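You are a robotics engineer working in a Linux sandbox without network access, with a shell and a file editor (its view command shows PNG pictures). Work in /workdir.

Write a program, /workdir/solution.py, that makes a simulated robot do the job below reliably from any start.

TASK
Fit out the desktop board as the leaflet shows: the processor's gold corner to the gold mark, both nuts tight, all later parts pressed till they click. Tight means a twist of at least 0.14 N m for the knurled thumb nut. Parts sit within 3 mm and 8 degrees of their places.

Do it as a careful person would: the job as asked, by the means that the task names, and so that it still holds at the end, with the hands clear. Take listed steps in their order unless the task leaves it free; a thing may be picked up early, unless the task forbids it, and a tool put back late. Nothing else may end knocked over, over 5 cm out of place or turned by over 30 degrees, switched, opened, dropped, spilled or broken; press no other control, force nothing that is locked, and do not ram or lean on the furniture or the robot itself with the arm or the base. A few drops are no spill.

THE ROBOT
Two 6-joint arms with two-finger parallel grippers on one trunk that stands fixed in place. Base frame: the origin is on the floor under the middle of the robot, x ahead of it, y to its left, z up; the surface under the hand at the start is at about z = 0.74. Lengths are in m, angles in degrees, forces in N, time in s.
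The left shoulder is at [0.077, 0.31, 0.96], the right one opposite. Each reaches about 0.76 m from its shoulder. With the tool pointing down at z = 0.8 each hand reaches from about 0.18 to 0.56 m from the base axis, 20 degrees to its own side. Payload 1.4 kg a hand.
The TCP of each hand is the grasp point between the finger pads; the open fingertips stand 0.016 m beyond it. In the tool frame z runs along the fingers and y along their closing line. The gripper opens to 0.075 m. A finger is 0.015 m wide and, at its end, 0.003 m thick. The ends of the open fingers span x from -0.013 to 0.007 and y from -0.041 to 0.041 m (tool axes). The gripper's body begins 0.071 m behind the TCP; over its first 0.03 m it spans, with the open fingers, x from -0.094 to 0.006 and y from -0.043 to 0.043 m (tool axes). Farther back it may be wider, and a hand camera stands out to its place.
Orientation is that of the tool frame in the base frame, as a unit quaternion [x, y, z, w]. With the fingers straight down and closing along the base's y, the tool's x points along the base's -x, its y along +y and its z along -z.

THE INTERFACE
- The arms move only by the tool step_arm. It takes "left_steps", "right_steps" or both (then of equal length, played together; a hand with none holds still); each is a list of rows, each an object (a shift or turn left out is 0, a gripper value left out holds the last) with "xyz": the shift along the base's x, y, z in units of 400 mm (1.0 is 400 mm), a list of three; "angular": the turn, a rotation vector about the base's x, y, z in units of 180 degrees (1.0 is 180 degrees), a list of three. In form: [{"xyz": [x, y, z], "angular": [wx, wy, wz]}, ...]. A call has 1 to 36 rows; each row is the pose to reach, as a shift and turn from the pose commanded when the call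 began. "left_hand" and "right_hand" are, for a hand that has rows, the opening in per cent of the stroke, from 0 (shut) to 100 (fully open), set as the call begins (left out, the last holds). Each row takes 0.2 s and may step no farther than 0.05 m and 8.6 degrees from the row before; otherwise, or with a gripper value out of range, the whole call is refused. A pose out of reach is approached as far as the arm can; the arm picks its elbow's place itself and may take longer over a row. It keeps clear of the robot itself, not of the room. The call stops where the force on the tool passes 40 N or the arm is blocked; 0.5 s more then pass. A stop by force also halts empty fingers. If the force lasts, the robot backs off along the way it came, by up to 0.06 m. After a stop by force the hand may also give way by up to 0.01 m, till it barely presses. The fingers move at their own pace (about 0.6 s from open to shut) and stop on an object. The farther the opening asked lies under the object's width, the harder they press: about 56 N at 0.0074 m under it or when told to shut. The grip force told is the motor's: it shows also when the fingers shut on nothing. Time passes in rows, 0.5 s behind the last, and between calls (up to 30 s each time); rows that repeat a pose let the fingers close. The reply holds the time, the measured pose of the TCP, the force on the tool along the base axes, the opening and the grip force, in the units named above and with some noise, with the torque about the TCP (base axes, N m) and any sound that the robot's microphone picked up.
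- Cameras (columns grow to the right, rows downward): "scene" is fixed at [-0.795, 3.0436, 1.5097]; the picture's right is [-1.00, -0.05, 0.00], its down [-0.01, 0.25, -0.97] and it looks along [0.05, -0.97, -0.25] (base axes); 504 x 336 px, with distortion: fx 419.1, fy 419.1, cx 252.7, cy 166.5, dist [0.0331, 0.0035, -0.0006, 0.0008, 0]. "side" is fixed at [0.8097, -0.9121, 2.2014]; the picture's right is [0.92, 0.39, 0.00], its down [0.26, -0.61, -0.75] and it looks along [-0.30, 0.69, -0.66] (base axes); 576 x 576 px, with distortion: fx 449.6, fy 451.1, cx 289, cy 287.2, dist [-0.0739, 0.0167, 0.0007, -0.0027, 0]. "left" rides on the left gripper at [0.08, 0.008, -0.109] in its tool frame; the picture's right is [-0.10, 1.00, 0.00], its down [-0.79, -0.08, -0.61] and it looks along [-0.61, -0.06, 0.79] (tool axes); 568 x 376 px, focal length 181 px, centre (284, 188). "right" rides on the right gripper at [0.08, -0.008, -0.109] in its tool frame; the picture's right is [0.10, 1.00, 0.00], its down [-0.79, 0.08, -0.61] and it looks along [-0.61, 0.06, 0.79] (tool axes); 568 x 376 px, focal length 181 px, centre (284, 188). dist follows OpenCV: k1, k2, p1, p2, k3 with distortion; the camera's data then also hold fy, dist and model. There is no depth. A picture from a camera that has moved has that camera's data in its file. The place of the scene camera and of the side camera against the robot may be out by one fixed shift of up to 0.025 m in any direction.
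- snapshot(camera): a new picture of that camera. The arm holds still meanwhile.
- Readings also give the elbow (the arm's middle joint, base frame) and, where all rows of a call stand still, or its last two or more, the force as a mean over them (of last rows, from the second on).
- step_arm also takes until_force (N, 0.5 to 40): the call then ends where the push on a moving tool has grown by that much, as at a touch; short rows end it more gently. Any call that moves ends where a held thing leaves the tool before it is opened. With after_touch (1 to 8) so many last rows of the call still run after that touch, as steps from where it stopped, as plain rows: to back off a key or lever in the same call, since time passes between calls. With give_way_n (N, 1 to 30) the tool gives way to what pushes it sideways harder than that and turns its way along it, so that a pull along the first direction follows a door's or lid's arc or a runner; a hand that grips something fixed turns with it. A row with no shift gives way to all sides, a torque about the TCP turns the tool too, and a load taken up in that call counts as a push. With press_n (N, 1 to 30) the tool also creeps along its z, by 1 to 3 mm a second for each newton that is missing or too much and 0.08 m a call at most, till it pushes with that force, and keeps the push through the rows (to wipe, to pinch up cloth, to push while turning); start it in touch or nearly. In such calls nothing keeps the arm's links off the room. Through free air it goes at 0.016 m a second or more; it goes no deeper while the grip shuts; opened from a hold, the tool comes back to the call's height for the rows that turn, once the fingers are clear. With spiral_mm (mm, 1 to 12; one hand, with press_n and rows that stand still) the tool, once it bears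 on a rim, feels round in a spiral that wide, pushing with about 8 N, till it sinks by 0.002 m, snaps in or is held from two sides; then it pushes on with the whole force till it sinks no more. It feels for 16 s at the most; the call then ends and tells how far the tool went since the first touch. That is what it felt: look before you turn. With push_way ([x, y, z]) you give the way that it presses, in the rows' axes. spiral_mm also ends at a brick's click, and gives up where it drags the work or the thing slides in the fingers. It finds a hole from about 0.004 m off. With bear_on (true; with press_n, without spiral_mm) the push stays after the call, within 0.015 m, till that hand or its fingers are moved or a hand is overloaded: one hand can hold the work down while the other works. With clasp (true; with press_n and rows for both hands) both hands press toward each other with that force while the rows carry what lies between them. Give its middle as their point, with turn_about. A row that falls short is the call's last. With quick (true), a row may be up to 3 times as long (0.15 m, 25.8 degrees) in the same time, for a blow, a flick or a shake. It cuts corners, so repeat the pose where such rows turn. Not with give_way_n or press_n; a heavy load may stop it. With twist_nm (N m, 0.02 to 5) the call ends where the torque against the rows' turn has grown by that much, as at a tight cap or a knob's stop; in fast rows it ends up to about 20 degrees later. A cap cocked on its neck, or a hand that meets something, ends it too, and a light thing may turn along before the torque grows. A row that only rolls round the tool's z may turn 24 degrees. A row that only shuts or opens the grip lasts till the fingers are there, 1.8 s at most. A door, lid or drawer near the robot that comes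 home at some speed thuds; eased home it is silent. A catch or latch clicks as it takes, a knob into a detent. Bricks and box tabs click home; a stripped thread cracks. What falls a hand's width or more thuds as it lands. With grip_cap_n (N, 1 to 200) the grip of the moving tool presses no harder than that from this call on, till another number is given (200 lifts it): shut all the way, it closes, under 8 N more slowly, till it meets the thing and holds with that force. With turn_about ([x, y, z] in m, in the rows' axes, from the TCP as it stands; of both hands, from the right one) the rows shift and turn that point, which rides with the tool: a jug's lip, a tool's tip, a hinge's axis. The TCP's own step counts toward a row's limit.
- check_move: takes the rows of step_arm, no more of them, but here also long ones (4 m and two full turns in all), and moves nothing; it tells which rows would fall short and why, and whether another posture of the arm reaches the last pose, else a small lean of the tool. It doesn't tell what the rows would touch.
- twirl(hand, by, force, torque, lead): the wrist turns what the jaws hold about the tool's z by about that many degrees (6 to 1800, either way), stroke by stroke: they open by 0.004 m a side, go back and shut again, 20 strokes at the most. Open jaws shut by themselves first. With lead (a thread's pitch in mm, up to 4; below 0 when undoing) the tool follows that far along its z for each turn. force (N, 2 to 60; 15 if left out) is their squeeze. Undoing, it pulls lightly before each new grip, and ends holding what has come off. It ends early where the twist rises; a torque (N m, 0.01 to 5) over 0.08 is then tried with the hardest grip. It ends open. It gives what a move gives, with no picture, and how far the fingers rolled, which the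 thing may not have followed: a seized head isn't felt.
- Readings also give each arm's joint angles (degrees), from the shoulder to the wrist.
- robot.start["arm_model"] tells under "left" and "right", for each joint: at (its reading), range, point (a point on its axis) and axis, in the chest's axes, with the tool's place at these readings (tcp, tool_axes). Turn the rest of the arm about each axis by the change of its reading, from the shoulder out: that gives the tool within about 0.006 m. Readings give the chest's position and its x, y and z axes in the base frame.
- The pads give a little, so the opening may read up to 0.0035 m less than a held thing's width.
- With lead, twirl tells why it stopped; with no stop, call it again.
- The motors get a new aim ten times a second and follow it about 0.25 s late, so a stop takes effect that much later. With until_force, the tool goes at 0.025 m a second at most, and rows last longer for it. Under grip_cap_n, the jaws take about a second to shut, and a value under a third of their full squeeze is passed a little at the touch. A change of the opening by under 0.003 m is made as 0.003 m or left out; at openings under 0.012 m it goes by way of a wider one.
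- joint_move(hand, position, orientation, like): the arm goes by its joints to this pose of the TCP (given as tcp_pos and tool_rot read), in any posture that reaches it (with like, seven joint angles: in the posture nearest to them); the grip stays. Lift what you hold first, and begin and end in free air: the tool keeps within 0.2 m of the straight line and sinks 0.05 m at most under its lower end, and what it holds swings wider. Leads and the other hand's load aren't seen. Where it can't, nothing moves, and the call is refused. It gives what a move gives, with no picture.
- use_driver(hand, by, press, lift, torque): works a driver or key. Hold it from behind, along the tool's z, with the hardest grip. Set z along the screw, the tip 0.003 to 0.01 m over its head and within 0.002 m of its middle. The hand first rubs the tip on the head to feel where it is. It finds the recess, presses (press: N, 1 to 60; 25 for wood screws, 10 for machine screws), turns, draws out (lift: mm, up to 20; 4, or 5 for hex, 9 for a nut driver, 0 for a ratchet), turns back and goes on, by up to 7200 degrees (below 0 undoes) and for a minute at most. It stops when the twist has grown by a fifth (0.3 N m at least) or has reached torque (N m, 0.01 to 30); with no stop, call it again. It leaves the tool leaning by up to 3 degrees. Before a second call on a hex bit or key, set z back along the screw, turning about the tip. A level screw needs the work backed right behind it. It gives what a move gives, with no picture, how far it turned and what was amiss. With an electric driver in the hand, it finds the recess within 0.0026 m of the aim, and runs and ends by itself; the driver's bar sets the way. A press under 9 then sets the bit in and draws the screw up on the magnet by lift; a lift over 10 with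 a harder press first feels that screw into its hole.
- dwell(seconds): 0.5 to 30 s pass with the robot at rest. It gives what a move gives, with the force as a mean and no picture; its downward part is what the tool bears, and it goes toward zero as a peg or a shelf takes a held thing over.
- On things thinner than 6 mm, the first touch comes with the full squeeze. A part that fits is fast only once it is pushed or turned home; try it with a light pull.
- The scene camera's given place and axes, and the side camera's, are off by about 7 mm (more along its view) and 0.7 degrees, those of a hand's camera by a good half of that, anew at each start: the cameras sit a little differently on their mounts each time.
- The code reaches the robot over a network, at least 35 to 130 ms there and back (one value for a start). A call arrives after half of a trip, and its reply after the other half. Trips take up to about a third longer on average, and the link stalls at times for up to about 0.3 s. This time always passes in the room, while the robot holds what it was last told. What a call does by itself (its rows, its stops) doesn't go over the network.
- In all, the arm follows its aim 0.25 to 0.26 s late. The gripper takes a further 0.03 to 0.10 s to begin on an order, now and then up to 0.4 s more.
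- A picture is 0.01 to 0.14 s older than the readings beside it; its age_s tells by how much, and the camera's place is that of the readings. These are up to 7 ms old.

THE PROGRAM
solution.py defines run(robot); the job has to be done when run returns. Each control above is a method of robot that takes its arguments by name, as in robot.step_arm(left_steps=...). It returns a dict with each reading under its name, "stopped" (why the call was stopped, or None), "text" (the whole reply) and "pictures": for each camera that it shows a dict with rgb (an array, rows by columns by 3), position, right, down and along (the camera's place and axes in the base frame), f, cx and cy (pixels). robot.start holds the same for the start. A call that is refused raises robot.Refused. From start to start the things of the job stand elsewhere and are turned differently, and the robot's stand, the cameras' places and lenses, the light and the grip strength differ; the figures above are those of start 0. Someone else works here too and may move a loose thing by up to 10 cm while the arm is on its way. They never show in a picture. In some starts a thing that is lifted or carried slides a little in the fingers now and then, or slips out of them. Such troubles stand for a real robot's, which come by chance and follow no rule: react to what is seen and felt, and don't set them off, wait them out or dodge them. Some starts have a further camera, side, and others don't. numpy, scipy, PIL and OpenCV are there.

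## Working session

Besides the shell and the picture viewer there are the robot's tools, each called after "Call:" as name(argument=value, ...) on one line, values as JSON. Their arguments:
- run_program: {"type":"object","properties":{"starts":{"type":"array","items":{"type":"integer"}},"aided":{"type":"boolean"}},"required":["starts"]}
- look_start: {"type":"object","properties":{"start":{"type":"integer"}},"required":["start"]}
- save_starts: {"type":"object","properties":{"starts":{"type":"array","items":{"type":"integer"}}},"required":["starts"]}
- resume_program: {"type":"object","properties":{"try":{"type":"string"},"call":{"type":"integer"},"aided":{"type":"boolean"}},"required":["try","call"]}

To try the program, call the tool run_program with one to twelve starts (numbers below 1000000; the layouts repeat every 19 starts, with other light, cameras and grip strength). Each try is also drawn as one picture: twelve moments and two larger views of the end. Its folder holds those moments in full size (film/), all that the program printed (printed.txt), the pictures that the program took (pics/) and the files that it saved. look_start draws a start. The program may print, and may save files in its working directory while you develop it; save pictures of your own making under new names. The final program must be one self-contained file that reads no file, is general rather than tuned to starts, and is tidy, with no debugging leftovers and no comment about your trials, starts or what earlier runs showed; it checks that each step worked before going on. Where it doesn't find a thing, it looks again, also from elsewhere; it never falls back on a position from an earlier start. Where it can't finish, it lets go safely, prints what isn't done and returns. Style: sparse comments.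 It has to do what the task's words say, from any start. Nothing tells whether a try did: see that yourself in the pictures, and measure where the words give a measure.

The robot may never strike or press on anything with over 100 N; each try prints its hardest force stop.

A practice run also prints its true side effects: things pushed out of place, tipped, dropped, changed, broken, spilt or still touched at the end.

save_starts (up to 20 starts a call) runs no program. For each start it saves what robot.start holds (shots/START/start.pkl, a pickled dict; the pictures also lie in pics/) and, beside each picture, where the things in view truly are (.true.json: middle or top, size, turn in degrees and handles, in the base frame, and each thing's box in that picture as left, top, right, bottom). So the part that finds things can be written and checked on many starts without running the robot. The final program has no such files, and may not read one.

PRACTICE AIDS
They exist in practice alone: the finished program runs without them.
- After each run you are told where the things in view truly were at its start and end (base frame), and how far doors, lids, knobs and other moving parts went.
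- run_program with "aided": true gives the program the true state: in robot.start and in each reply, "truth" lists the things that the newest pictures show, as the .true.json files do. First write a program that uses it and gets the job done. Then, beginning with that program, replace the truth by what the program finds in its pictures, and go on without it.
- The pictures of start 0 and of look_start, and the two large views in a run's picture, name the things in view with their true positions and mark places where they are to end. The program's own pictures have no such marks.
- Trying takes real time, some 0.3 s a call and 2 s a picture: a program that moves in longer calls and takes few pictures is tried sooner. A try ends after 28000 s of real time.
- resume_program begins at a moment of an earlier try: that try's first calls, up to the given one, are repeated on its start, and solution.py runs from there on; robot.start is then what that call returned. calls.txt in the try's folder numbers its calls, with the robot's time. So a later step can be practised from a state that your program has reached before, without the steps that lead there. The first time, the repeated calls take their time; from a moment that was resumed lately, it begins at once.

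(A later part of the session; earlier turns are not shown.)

```bash
cd /workdir; wc -l src/*.py; ls; ls tools; cat mk.sh; ls runs 2>/dev/null | tail -5; df -h . | tail -1
```

```text
   160 src/a_geom.py
   131 src/b_render.py
   185 src/c_models.py
   156 src/d_track.py
   158 src/e_calib.py
   106 src/f_arm.py
    96 src/g_terrain.py
   208 src/h_find.py
   115 src/h_seek.py
    98 src/i_kinds.py
   183 src/j_scene.py
   116 src/k_grasp.py
   172 src/l_plan.py
   260 src/m_hand.py
   279 src/n_look.py
   266 src/o_pick.py
   210 src/p_seat.py
   132 src/q_job.py
   125 src/z_dev.py
  3156 total
__pycache__
b.sh
boards.pkl
caldata.pkl
data
dev
e1.py
e2.py
e3.py
e4.py
e5.py
kin8.pkl
look.py
mk.sh
n.sh
pics
poses8.pkl
pv.py
runs
sfm.py
sfm8.pkl
shots
show.py
solution.py
src
start0
t46.py
t50.py
t51.py
t52.py
t53.py
t54.py
t55.py
t56.py
t57.py
t58.py
t59.py
t60.py
t61.py
t62.py
t65.py
t66.py
t67.py
t68.py
t69.py
t70.py
t71.py
t72.py
t73.py
t74.py
t75.py
t76.py
t77.py
t78.py
t79.py
t80.py
t81.py
t82.py
t83.py
t84.py
t85.py
t86.py
t87.py
t88.py
t89.py
t90.py
t91.py
t92.py
t93.py
t94.py
t95.py
t96.py
t97.py
tab.py
tools
v
vw.py
x10.py
x11.py
x12.py
x13.py
x5.py
x6.py
x7.py
x8.py
x9.py
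xlib.py
base.py
bench.py
dev.py
ds.py
ed.py
efit.py
ev.py
lg.py
mfit.py
off.py
pecks.py
pics.py
pk.py
redo.py
shots.py
sum.py
t63.py
t64.py
#!/bin/sh
cd /workdir; cat src/[a-z]_*.py "$@" > solution.py; python3 -m py_compile solution.py
041_start67
041_start69
041_start70
041_start71
041_start73
/dev/vda        252G  6.5G   75G   8% /
```

```bash
cd /workdir; cat src/i_kinds.py src/j_scene.py src/k_grasp.py
```

```text
# ---------------------------------------------------------------- the leaflet

RESTS = {'up': np.eye(3), 'front': ry(-np.pi / 2), 'back': ry(np.pi / 2), 'left': rx(-np.pi / 2), 'right': rx(np.pi / 2),
         'down': rx(np.pi)}


HOMES = {'memory stick': (0, (-75.5, 33.8, 6), (-75.5, 80.3, 6)), 'video card': (0, (144.5, -6.5, 6)), 'clock cell': (0, (76, -79, 5)),
         'processor': (1, (-36, 67, 13)), 'socket frame': (1, (-29, -60, 13)), 'stick drive': (1, (43, 51.5, 13)),
         'drive heat sink': (1, (47, -59, 13))}


DIAGONALS = [(1, 2, angle) for angle in (-35, -25, 25, 35)]
LEANS, JUST_INSIDE = (-26, -18, -10, 0, 10, 18, 26), 0.0034


class Kind:
    """A kind of part. turns: how often it fits in a full turn. entry: its height over the seat at the first touch.

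    Its rests are named after the side that lies below, the usual ones before the bar. body: its shape for grasps.
    skews: slanted grasps that hold it. plain: its look without fine ribs. tab: which of its solids can be pinched alone.
    leans: the angles at which it may be let go just inside its seat, for a press to bring it home.
    nest: what it stands in at first, which helps to make it out. A broad part lies flat in its seat."""

    def __init__(self, name, solids, seats, turns, entry, rests, body=None, skews=(), plain=None, tab=None, leans=(), nest=None):
        self.name, self.model, self.turns, self.entry = name, Model(solids), turns, entry * MM
        self.seats = [pose(p=np.array(seat) * MM) for seat in seats]
        self.skin, self.radius = Skin(self.model), norm(self.model.high - self.model.middle)
        self.rests = {name: RESTS[name] for name in rests.replace('|', '').split()}
        self.clicks = name not in ('processor', 'socket frame', 'cooler', 'thumb nut')
        self.stop = 0.005 if name == 'thumb nut' else 0
        self.broad = np.ptp(self.model.corners[self.model.corners[:, 2] < 0.001], axis=0)[:2].min() > 0.0138
        self.at_home = Kind(name, solids + [nest], seats, turns, entry, rests) if nest else self
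        self.usual = rests.split('|')[0].split()
        self.body, self.skews = body or [solid for solid in solids if solid.hard], skews
        self.plain, self.tab = Model(plain) if plain else self.model, tab and solids[tab]
        self.twins = pose(rz(np.arange(turns or 24) * 2 * np.pi / (turns or 24)))
        tipped = [pose(ry(a), (-0.0017 * np.sin(a), 0, self.model.high[0] * abs(np.sin(a)) + self.entry - JUST_INSIDE)) @ self.twins
                  for a in np.radians(leans)]
        self.seatings = np.vstack([self.twins] + tipped)
        self.hull = np.vstack([solid.corners for solid in self.body] + [self.skin.points[::4]])

    def apart(self, A, B):
        """The distance and the angle between two poses, as far as they can be told apart."""
        turned = A[:3, :3].T @ B[:3, :3]
        cosine = (np.einsum('nij,ij->n', self.twins[:, :3, :3], turned).max() - 1) / 2 if self.turns else turned[2, 2]
        return norm(apply(A, self.model.middle) - apply(B, self.model.middle)), np.arccos(np.clip(cosine, -1, 1))

    def lying(self, rest, yaw, at):
        """Poses on a rest, with the part's middle over the given points and its lowest corner on their level."""
        R = RESTS[rest]
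        drop = ((self.model.corners - self.model.middle) @ R[2]).min()
        R = rz(yaw) @ R
        return pose(R, at - drop * Z - R @ self.model.middle)


def leaflet():
    return [
        [Kind('processor', processor(), [(*SOCKET, 3)], 1, 2.7, 'up |', [box(40, 40, (0, 7), SILVER)])],
        [Kind('socket frame', socket_frame(), [(*SOCKET, 0)], 2, 5.7, 'up |', [box(74, 58, (0, 8), RED)])],
        [Kind('cooler', cooler(), [(*SOCKET, 10)], 2, 17.5, 'up | front')],
        [Kind('thumb nut', nut(), [(*at, 17) for at in STUDS], 0, 14.5, 'up | front down')],
        [Kind('fan', fan(), [(*SOCKET, 40)], 4, 3.5, 'up | down')],
        [Kind('square heat sink', square_sink(), [(62, 38, 1.5)], 4, 2.5, 'up | front down', [box(36, 36, (0, 15), GOLD)]),
         Kind('long heat sink', long_sink(), [(-109, 18, 1), (-109, -48, 1)], 2, 2.5, 'front | up down', [box(14, 56, (0, 24), GREY)],
              plain=long_sink_outline())],
        [Kind('clock cell', cell(), [(18, 50, 1)], 2, 7.5, 'up | front', nest=box(12, 24, (0, 6), PINK)),
         Kind('stick drive', drive(), [(14, -20, 2)], 1, 7, 'up |', leans=LEANS)],
        [Kind('drive heat sink', drive_sink(), [(14, -20, 5.5)], 2, 3.5, 'up | front', leans=LEANS)],
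        [Kind('memory stick', memory(), [(-42, 86, 1.5), (-42, 106, 1.5)], 1, 4.5, 'up | left right')],
        [Kind('security module', security(), [(104, 66, 1.2)], 2, 5, 'front | up left down', None, DIAGONALS),
         Kind('buzzer', buzzer(), [(104, 102, 1)], 0, 3.3, 'front | up down'),
         Kind('start button', start_button(), [(62, 98, 1.2)], 2, 5, 'front | up left down', None, DIAGONALS),
         Kind('wireless module', wireless(), [(58, -14, 1.2)], 2, 5, 'front | up left', None, DIAGONALS)],
        [Kind('network card', network_card(), [(54, -70, 1.2)], 1, 5, 'front | back up', tab=3)],
        [Kind('video card', video_card(), [(108, -50, 1.2)], 1, 5, 'up | front back', tab=2)]]


class Part:
    """One part: its pose, if known. Its state is home, loose, held, astray on the board, or seated."""

    def __init__(self, kind, number):
        self.kind, self.model, homes = kind, kind.model, HOMES.get(kind.name)
        self.home, self.state = homes and (homes[0], homes[1 + number]), 'home' if homes else 'loose'
        self.T, self.last, self.trust, self.fast = None, None, 0, False
        self.seat, self.turns, self.decoys = kind.seats[number], 0, []

    def lose(self, place):
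        self.T, self.last, self.state, self.trust = None, place, 'loose', 0

    @property
    def sight(self):
        return self.kind.at_home if self.state == 'home' else self.kind

    @property
    def middle(self):
        return apply(self.T, self.model.middle)


# ---------------------------------------------------------------- what lies where

class Scene:
    def __init__(self, board, kinds, views):
        self.board, self.views = board, list(views)
        self.parts = [Part(kind, k) for kind in kinds for k in range(len(kind.seats))]
        self.yaws = np.arctan2(board[1, 0], board[0, 0]) + np.arange(-16, 16.1, 1) * DEG
        self.pads, self.walls = [], []
        self.find_ground()

    def things(self, but=()):
        return [(p.model, p.T) for p in self.parts if p.T is not None and p.state != 'held' and p not in but]

    def around(self, but=()):
        return [(BOARD, self.board)] + self.pads + self.things(but)

    def terrain(self, but=()):
        return Terrain(self.around(but) + self.walls)

    def loose(self, but):
        """The room beside the parts that a touch would shift or topple."""
        return Terrain(self.things([p for p in self.parts if p is but or p.state == 'seated']), 0)

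    def covered(self, view):
        return view.blocked | outline_mask(view.camera, bodies_of([(BOARD, self.board)] + view.hand + self.walls), 1)

    def backdrop(self, view):
        """The pixels that show the hand, the board or what is beyond the table."""
        if view.backdrop is None:
            sight = rays(view.camera, np.stack(np.indices((HEIGHT, WIDTH), np.float32)[::-1], -1))
            ground = view.camera[:3, 3] + sight * ((TABLE_Z - view.camera[2, 3]) / np.minimum(sight[..., 2:], -1e-6))
            ground = (ground - self.board[:3, 3]) @ self.board[:3, :2]
            within = lambda low, high: ((ground > low) & (ground < high)).all(-1)
            pads = outline_mask(view.camera, bodies_of(self.pads))
            rim = np.ones((5, 5))
            zones = (within(self.mat[0] - 0.008, self.mat[1] + 0.008) & (cv2.erode(pads, rim) == 0), cv2.dilate(pads, rim) > 0,
                     ~within(self.mat[0] + 0.008, self.mat[1] - 0.008) & (cv2.erode(pads, rim) == 0))
            view.strange = strangeness(view, zones)
            view.backdrop = self.covered(view) | ~within(*self.table)
        return view.backdrop

    def hider(self, but=()):
        bodies, masks = bodies_of(self.things(but)), {}

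        def hidden(view):
            if view not in masks:
                masks[view] = self.backdrop(view) | outline_mask(view.camera, bodies, 1)
            return masks[view]
        return hidden

    def grounds(self, views):
        """A chart of some views, with how much the mat, a pad and the bare table show at each place of it."""
        chart = Chart(views, TABLE_Z + 0.003, self.covered)
        seen = [tones(v.crop((0, 0, WIDTH, HEIGHT))) for v in views]
        mat, pink = [chart.blend([np.float32(likeness(s, colour * 0.9, 0.35, 0.2) > -4) for s in seen]) for colour in GROUNDS[:2]]
        return chart, mat, pink, [np.clip((-s[..., 2] - 0.135) / 0.06, -1, 1) for s in seen]

    def find_pad(self, k, views, grounds):
        """Finds the rack on the left or the pad on the right, and with it the parts that come on it."""
        (chart, mat, pink, wood), model = grounds, (RACK, PAD)[k]
        local = (chart.points - self.board[:3, 3]) @ self.board[:3, :2]
        inside = ((local > self.mat[0] - 0.012) & (local < self.mat[1] + 0.012)).all(-1) & ((local[..., 1] < 0) == k)
        votes = np.where(inside, pink, 0) - mat - np.maximum(chart.blend(wood), 0)
        guesses = [best_place(chart, votes, self.yaws, [(*np.c_[model.low, model.high][:2], 1)])] + [T for _, T in self.pads[k:k + 1]]
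        covariance = spread(np.array([4, 4, 0.5]), np.array([0.05, 0.05, 1.5]))
        clear = clearest(views, guesses[-1][:3, 3], 0.1, self.covered, 3)
        T = max((Fit(model, T, covariance, clear, lambda v: v.hand, (2, 1, 1)) for T in guesses), key=lambda f: f.share * f.count).T
        self.pads[k:k + 1] = [(model, T)]
        self.floor = Terrain([(BOARD, self.board)] + self.pads)
        for part in self.parts:
            if part.state == 'home' and part.home[0] == k:
                part.T = T @ pose(p=np.array(part.home[1]) * MM)

    def find_ground(self):
        """Finds the mat, the two pads on it and the leaflet behind."""
        chart, mat, _, wood = grounds = self.grounds(self.views)
        local = (chart.points - self.board[:3, 3]) @ self.board[:3, :2]
        on_mat = morph(mat > 0.6, cv2.MORPH_OPEN, 0.008) & (abs(local) < (0.3, 0.5)).all(-1)
        low, high = self.mat = np.percentile(local[on_mat], (0.3, 99.7), axis=0)
        for k in (0, 1):
            self.find_pad(k, self.views, grounds)
        bodies = bodies_of(self.things())
        votes = np.maximum(chart.blend(wood, [outline_mask(v.camera, bodies, 3) for v in self.views]), 2 * mat - 1)
        votes *= (local[..., 0] > 0.125) & (abs(local[..., 1]) < 0.36)
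        edge = [((-0.012, 0.05), (-0.235, 0.235), 1), ((0, 0.05), (-0.21, 0.21), -1)]
        self.walls.append((LEAFLET, best_place(chart, votes, self.yaws, edge)))
        self.table = low - (0.03, 0.03), high + (0.16, 0.012)
        self.on_table = ((local > self.table[0]) & (local < self.table[1])).all(-1)

    def level(self, places):
        return self.floor.height(places)

    def settle(self, kind, T):
        """Lets a part sink and tip till it rests on what lies under it."""
        for _ in range(2):
            points, middle = apply(T, kind.hull), apply(T, kind.model.middle)
            slopes = np.c_[np.ones(len(points)), (points - middle)[:, 1::-1] * (1, -1)]
            step = linprog((1, 0, 0), -slopes, points[:, 2] - self.level(points), bounds=[(None, None)] + [(-0.2, 0.2)] * 2).x
            T = pose(rotmat([*step[1:], 0]), middle + step[0] * Z) @ shifted(T, -middle)
        return T

    def search(self, kind, views, place, reach, hidden, most=1):
        """The likeliest poses of a part within reach of a place, each with its score and the share of it that agrees."""
        views = clearest(views, place, kind.radius, hidden, 3)
        match = Match(kind.skin, views, place, 1.5 * kind.radius + reach, hidden)
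        step = max(0.004, kind.radius / 5)
        offsets = np.arange(-int(reach / step), int(reach / step) + 1) * step
        at = place + np.array(list(itertools.product(offsets, offsets, [0])))
        at[:, 2] = np.minimum(self.level(at), TABLE_Z + 0.005)
        starts, odds, found = [], [], []
        for rest in kind.rests:
            turns = kind.turns if rest in ('up', 'down') else 1
            yaws = np.arange(0, 2 * np.pi / turns - 0.01, np.pi / 8) if turns else np.zeros(1)
            poses = kind.lying(rest, yaws[:, None], at)
            score = match.rate(poses.reshape(-1, 4, 4))[0].reshape(len(yaws), -1)
            best = np.argsort(-score.max(1))[:4 + 2 * most]
            starts.append(poses[best, score.argmax(1)[best]])
            odds += [1 if rest in kind.usual else 0.8] * len(best)
        poses, scores = match.climb(np.vstack(starts), step / 2, np.pi / 16)
        for k in np.argsort(-scores * odds):
            if len(found) < most and all(kind.apart(poses[k], f[0])[1] > 25 * DEG for f in found):
                (score,), (area,) = match.rate(poses[[k]])
                (wider,), (wide_area,) = match.rate(poses[[k]], 1.35)
                score = (score - max(0, wider - score + 0.2 * (wide_area - area))) * odds[k]
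                found.append((poses[k], score, score / (area + 0.05 * kind.radius ** 2)))
        return found

    def blobs(self, views, hidden):
        """The places on the table that show something unknown, each with its size, and how well each place is seen."""
        chart = Chart(views, TABLE_Z + 0.01, hidden)
        strange = chart.blend([v.strange for v in views]) * self.on_table
        return peaks(blur(strange, 1) > 0.45, chart, 0.0022, 0.009), chart

    def unexplained(self, views):
        """The places on the mat that show something unknown, or that no view shows well."""
        found, chart = self.blobs(views, self.hider())
        local = (chart.points - self.board[:3, 3]) @ self.board[:3, :2]
        free = self.terrain().height(chart.points) < TABLE_Z + 0.012
        unseen = (chart.seen < 0.08) & free & ((local > self.mat[0]) & (local < self.mat[1])).all(-1) & (abs(local) > 0.13).any(-1)
        gaps = peaks(unseen, chart, 0.007, 0.06)
        return [place for place, size in found if size > 0.004][:5] + [place for place, _ in gaps][:4]

    def review(self, views, but):
        """Checks the loose parts that these views show well, and looks for those that have been moved."""
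        moved_parts = []
        for part in self.parts:
            if views and part is not but and part.state == 'loose' and part.T is not None:
                hidden, view = self.hider([part]), views[0]
                if sharpness(view, part.middle) > 0.4 and in_sight(view, apply(part.T, part.kind.hull), hidden(view)).all():
                    if self.search(part.kind, views, part.middle, 0.006, hidden)[0][2] < 0.1:
                        moved_parts.append(part)
        for part in moved_parts:
            note('gone', part.kind.name, part.middle)
            part.lose(part.middle)
        if views and any(part.T is None for part in self.parts):
            self.find([part for part in self.parts if part.T is None], views, 0.3)

    def find(self, parts, views, least=0.15):
        """Looks for parts all over the table. What explains the most is taken first."""
        for part in parts:
            part.T, part.trust = None, 0
        hidden, found = self.hider(), []
        for place, size in self.blobs(views, hidden)[0]:
            for kind in {p.kind: 0 for p in parts}:
                sizes = np.sort(kind.model.high - kind.model.low)
                if size > 0.12 * sizes[1]:
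                    found.append((kind, *self.search(kind, views, place, 0.005 + 0.25 * kind.radius, hidden)[0], None))
        while found:
            best = max(found, key=lambda f: f[2] * max(f[3], 0))
            found = [f for f in found if f is not best]
            kind, T, score, share, judged = best
            place = apply(T, kind.model.middle)
            waiting = [p for p in parts if p.kind is kind and p.T is None and all(norm(place - d) > 0.012 for d in p.decoys)]
            if share < least or not waiting:
                continue
            if judged is hidden:
                waiting[0].T, waiting[0].trust = T, share
                hidden = self.hider()
            elif all(norm(place - p.middle) > 0.4 * (kind.radius + p.kind.radius) or p.state == 'held'
                     for p in self.parts if p.T is not None):
                found.append((kind, *self.search(kind, views, place, 0.004, hidden)[0], hidden))


# ---------------------------------------------------------------- ways to hold a part

ANCHOR = np.array([-1, 0, 12]) * MM
WIDEST = 0.0695


def lack(value, enough):
    return np.maximum(1 - value / enough, 0) ** 2


def finger_face():
    """Points of a finger's inner face as x, setback and z. The pad's come first, then a guard around it."""
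    pad = [(x, 0, z) for z in np.arange(13.6, -9, -2) for x in np.arange(4.5, -8, -2.4)]
    guard = [(x, 1.3, z) for z in np.arange(17, -13, -5) for x in (8, 0.88 * z - 23)] + [(x, 1.3, 17) for x in (-4, 0, 4)]
    guard += [(x, 1.3 - 0.05 * (z + 12), z) for z in np.arange(-12, -60, -9) for x in np.linspace(7, 0.88 * z - 22, 5)]
    return np.array(pad + guard) * MM, len(pad)


def anchors(low, high, narrow):
    """Places for the fingertip on a face: along its middle lines, at its corners and along its long edges."""
    insets = np.array([-1, 1.5, 4, 7, 12]) * MM
    middle, half = (low + high) / 2, (high - low) / 2
    steps = [[s * (h - inset) for inset in insets if inset < h - MM for s in (1, -1)] * (not thin)
             for h, thin in zip(half, narrow)]
    places = [(0, 0)] + [(u, 0) for u in steps[0]] + [(0, v) for v in steps[1]]
    places += [(u, v) for u in steps[0][2:8] for v in steps[1][2:8] if abs(half[0] - abs(u) - half[1] + abs(v)) < MM]
    for k in (0, 1):
        if half[k] > 0.025:
            places += [(along, across)[::1 - 2 * k] for along in half[k] * np.array([-0.6, 0.6]) for across in steps[1 - k][2::]]
    return middle + np.array(places)


class Grasps:
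    """Poses of a part in the tool frame, each with the fingers' distance, a cost, and how much farther they may open."""

    def __init__(self, G, width, cost, play):
        self.G, self.width, self.cost, self.play = G, width, cost, play

    def __getitem__(self, index):
        return Grasps(self.G[index], self.width[index], self.cost[index], self.play[index])

    def __len__(self):
        return len(self.cost)

    def shun(self, G):
        """Makes the grasps dear that are like one that failed."""
        alike = (self.G[:, :3, :3] * G[:3, :3]).sum((1, 2)) > 1 + 2 * np.cos(22 * DEG)
        self.cost = self.cost + 4 * alike * (norm(apply(self.G @ inv(G), ANCHOR) - ANCHOR) < 0.012)

    def leaning(self, angle):
        """Deep grasps on a standing card's top edge, come at aslant. The card swings square as the fingers shut."""
        at = apply(inv(self.G), ANCHOR - 0.005 * Z)
        fits = (abs(self.G[:, 1, 0]) > 0.99) & (self.G[:, 2, 2] < -0.85) & (abs(at[:, 2] - 0.057) < 0.004)
        swing = pose(ry(angle), at - at @ ry(angle).T)
        return Grasps(self.G @ swing, self.width + 0.03 * abs(angle), np.where(fits, self.cost + 1 + abs(angle), np.inf), self.play)


def tools_on(solid, axis, skews=()):
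    """Sets of the tool's poses with the fingers on both sides of a solid, each with its extra cost."""
    low, high, across = solid.corners.min(0), solid.corners.max(0), [(axis + 1) % 3, (axis + 2) % 3]
    round_about = np.argmax(abs(solid.normals[-1])) if len(solid.corners) > 16 else None
    spots = anchors(low[across], high[across], [round_about not in (None, axis, k) for k in across])
    places = np.tile((low + high) / 2, (len(spots), 1))
    places[:, across] = spots
    square = np.roll(np.eye(3), axis - 1, 0) @ ry(np.arange(0, 360, 5) * DEG)
    square = np.vstack([square, square @ rz(np.pi)])
    for about, skew in [(0, 0)] + [s[1:] for s in skews if s[0] == axis]:
        R = turn(about, skew * DEG) @ (square[square[:, 2, 2] < -0.2] if skew else square)
        yield pose(R[:, None], places - (R @ ANCHOR)[:, None]).reshape(-1, 4, 4), 1.2 * bool(skew)


def grasps_of(kind):
    found = [close_on(kind, kind.body, batch, extra) for axis in np.flatnonzero(np.ptp(kind.body[0].corners, axis=0) < WIDEST)
             for tools, extra in tools_on(kind.body[0], axis, kind.skews) for batch in np.array_split(tools, 1 + len(tools) // 2000)]
    if kind.tab:
        G, width, cost, _ = close_on(kind, [kind.tab], *next(tools_on(kind.tab, 1)))
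        guarded = np.vstack([FINGER_BALLS + shift for shift in MM * np.array([(2, 0, 1.5, 0), (-2, 0, 1.5, 0)])])
        play, free = np.zeros(len(G)), np.arange(len(G))
        for slack in np.arange(0.004, 0.0161, 0.001):
            points = np.float32(apply(inv(G[free]), opened(guarded, width.min() + slack)[:, :3]))
            for solid in kind.body:
                if solid is not kind.tab:
                    beside = (points @ np.float32(solid.normals.T) > np.float32(solid.offsets + 0.0003)).any(-1).all(-1)
                    points, free = points[beside], free[beside]
            play[free] = slack
        found.append([a[play > 0.0045] for a in (G, width, cost + 0.5 + 2 * lack(play, 0.012), play)])
    return Grasps(*[np.concatenate(a) for a in zip(*found)])


def close_on(kind, solids, tools, extra):
    """Shuts the fingers from poses in the part's frame, and keeps the grasps that hold."""
    face, pads = finger_face()
    origins, way = np.float32(apply(tools, face * (1, 0, 1))), np.float32(tools[:, :3, 1])
    sides = np.full((2,) + origins.shape[:2], -1, np.float32)
    for solid in solids:
        slope = (way @ np.float32(solid.normals.T) + np.float32(1e-7)).T[..., None]
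        crossings = np.moveaxis(np.float32(solid.offsets) - origins @ np.float32(solid.normals.T), -1, 0) / slope
        ends = np.where(slope > 0, crossings, 1).min(0), np.where(slope < 0, -crossings, 1).min(0)
        np.maximum(sides, np.array(ends) - np.float32(face[:, 1]), out=sides, where=ends[0] + ends[1] > 0)
    stops = sides.max(2)
    touch = (sides[..., :pads] > stops[..., None] - 0.001) & (stops[..., None] > -1)
    count, width = touch.sum(2), stops.sum(0)
    spots = touch @ face[:pads] / np.maximum(count, 1)[..., None]
    slant = (norm(spots[0] - spots[1]) - 0.002) / np.maximum(width, MM)
    G = inv(shifted(tools, way * (stops[0] - stops[1])[:, None] / 2))
    depth = np.minimum(0.0146 - face[:pads, 2], np.minimum(0.009 - face[:pads, 0], face[:pads, 0] + 0.012))
    hold = np.minimum((touch * depth).max(2).min(0), 0.007)
    keep = (count.min(0) >= 4) & (hold > 0.0025) & (slant < 0.5) & (width < WIDEST)
    G, width, spots = G[keep], width[keep], spots.mean(0)[keep]
    lever = norm((apply(G, kind.model.middle) - spots) * (1, 0, 1))
    cost = extra + 10 / count.min(0)[keep] + ((0.007 - hold[keep]) / 0.003) ** 2 + lever / 0.04 + 2 * np.maximum(slant[keep], 0)
    outline = np.vstack([kind.model.corners[::1 + len(kind.model.corners) // 60], kind.skin.points[::12]])
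    keep = hand_distance(apply(G, outline), width[:, None])[1].min(1) > 0.004
    return G[keep], width[keep], cost[keep], np.minimum(0.075 - width[keep], 0.016)
```

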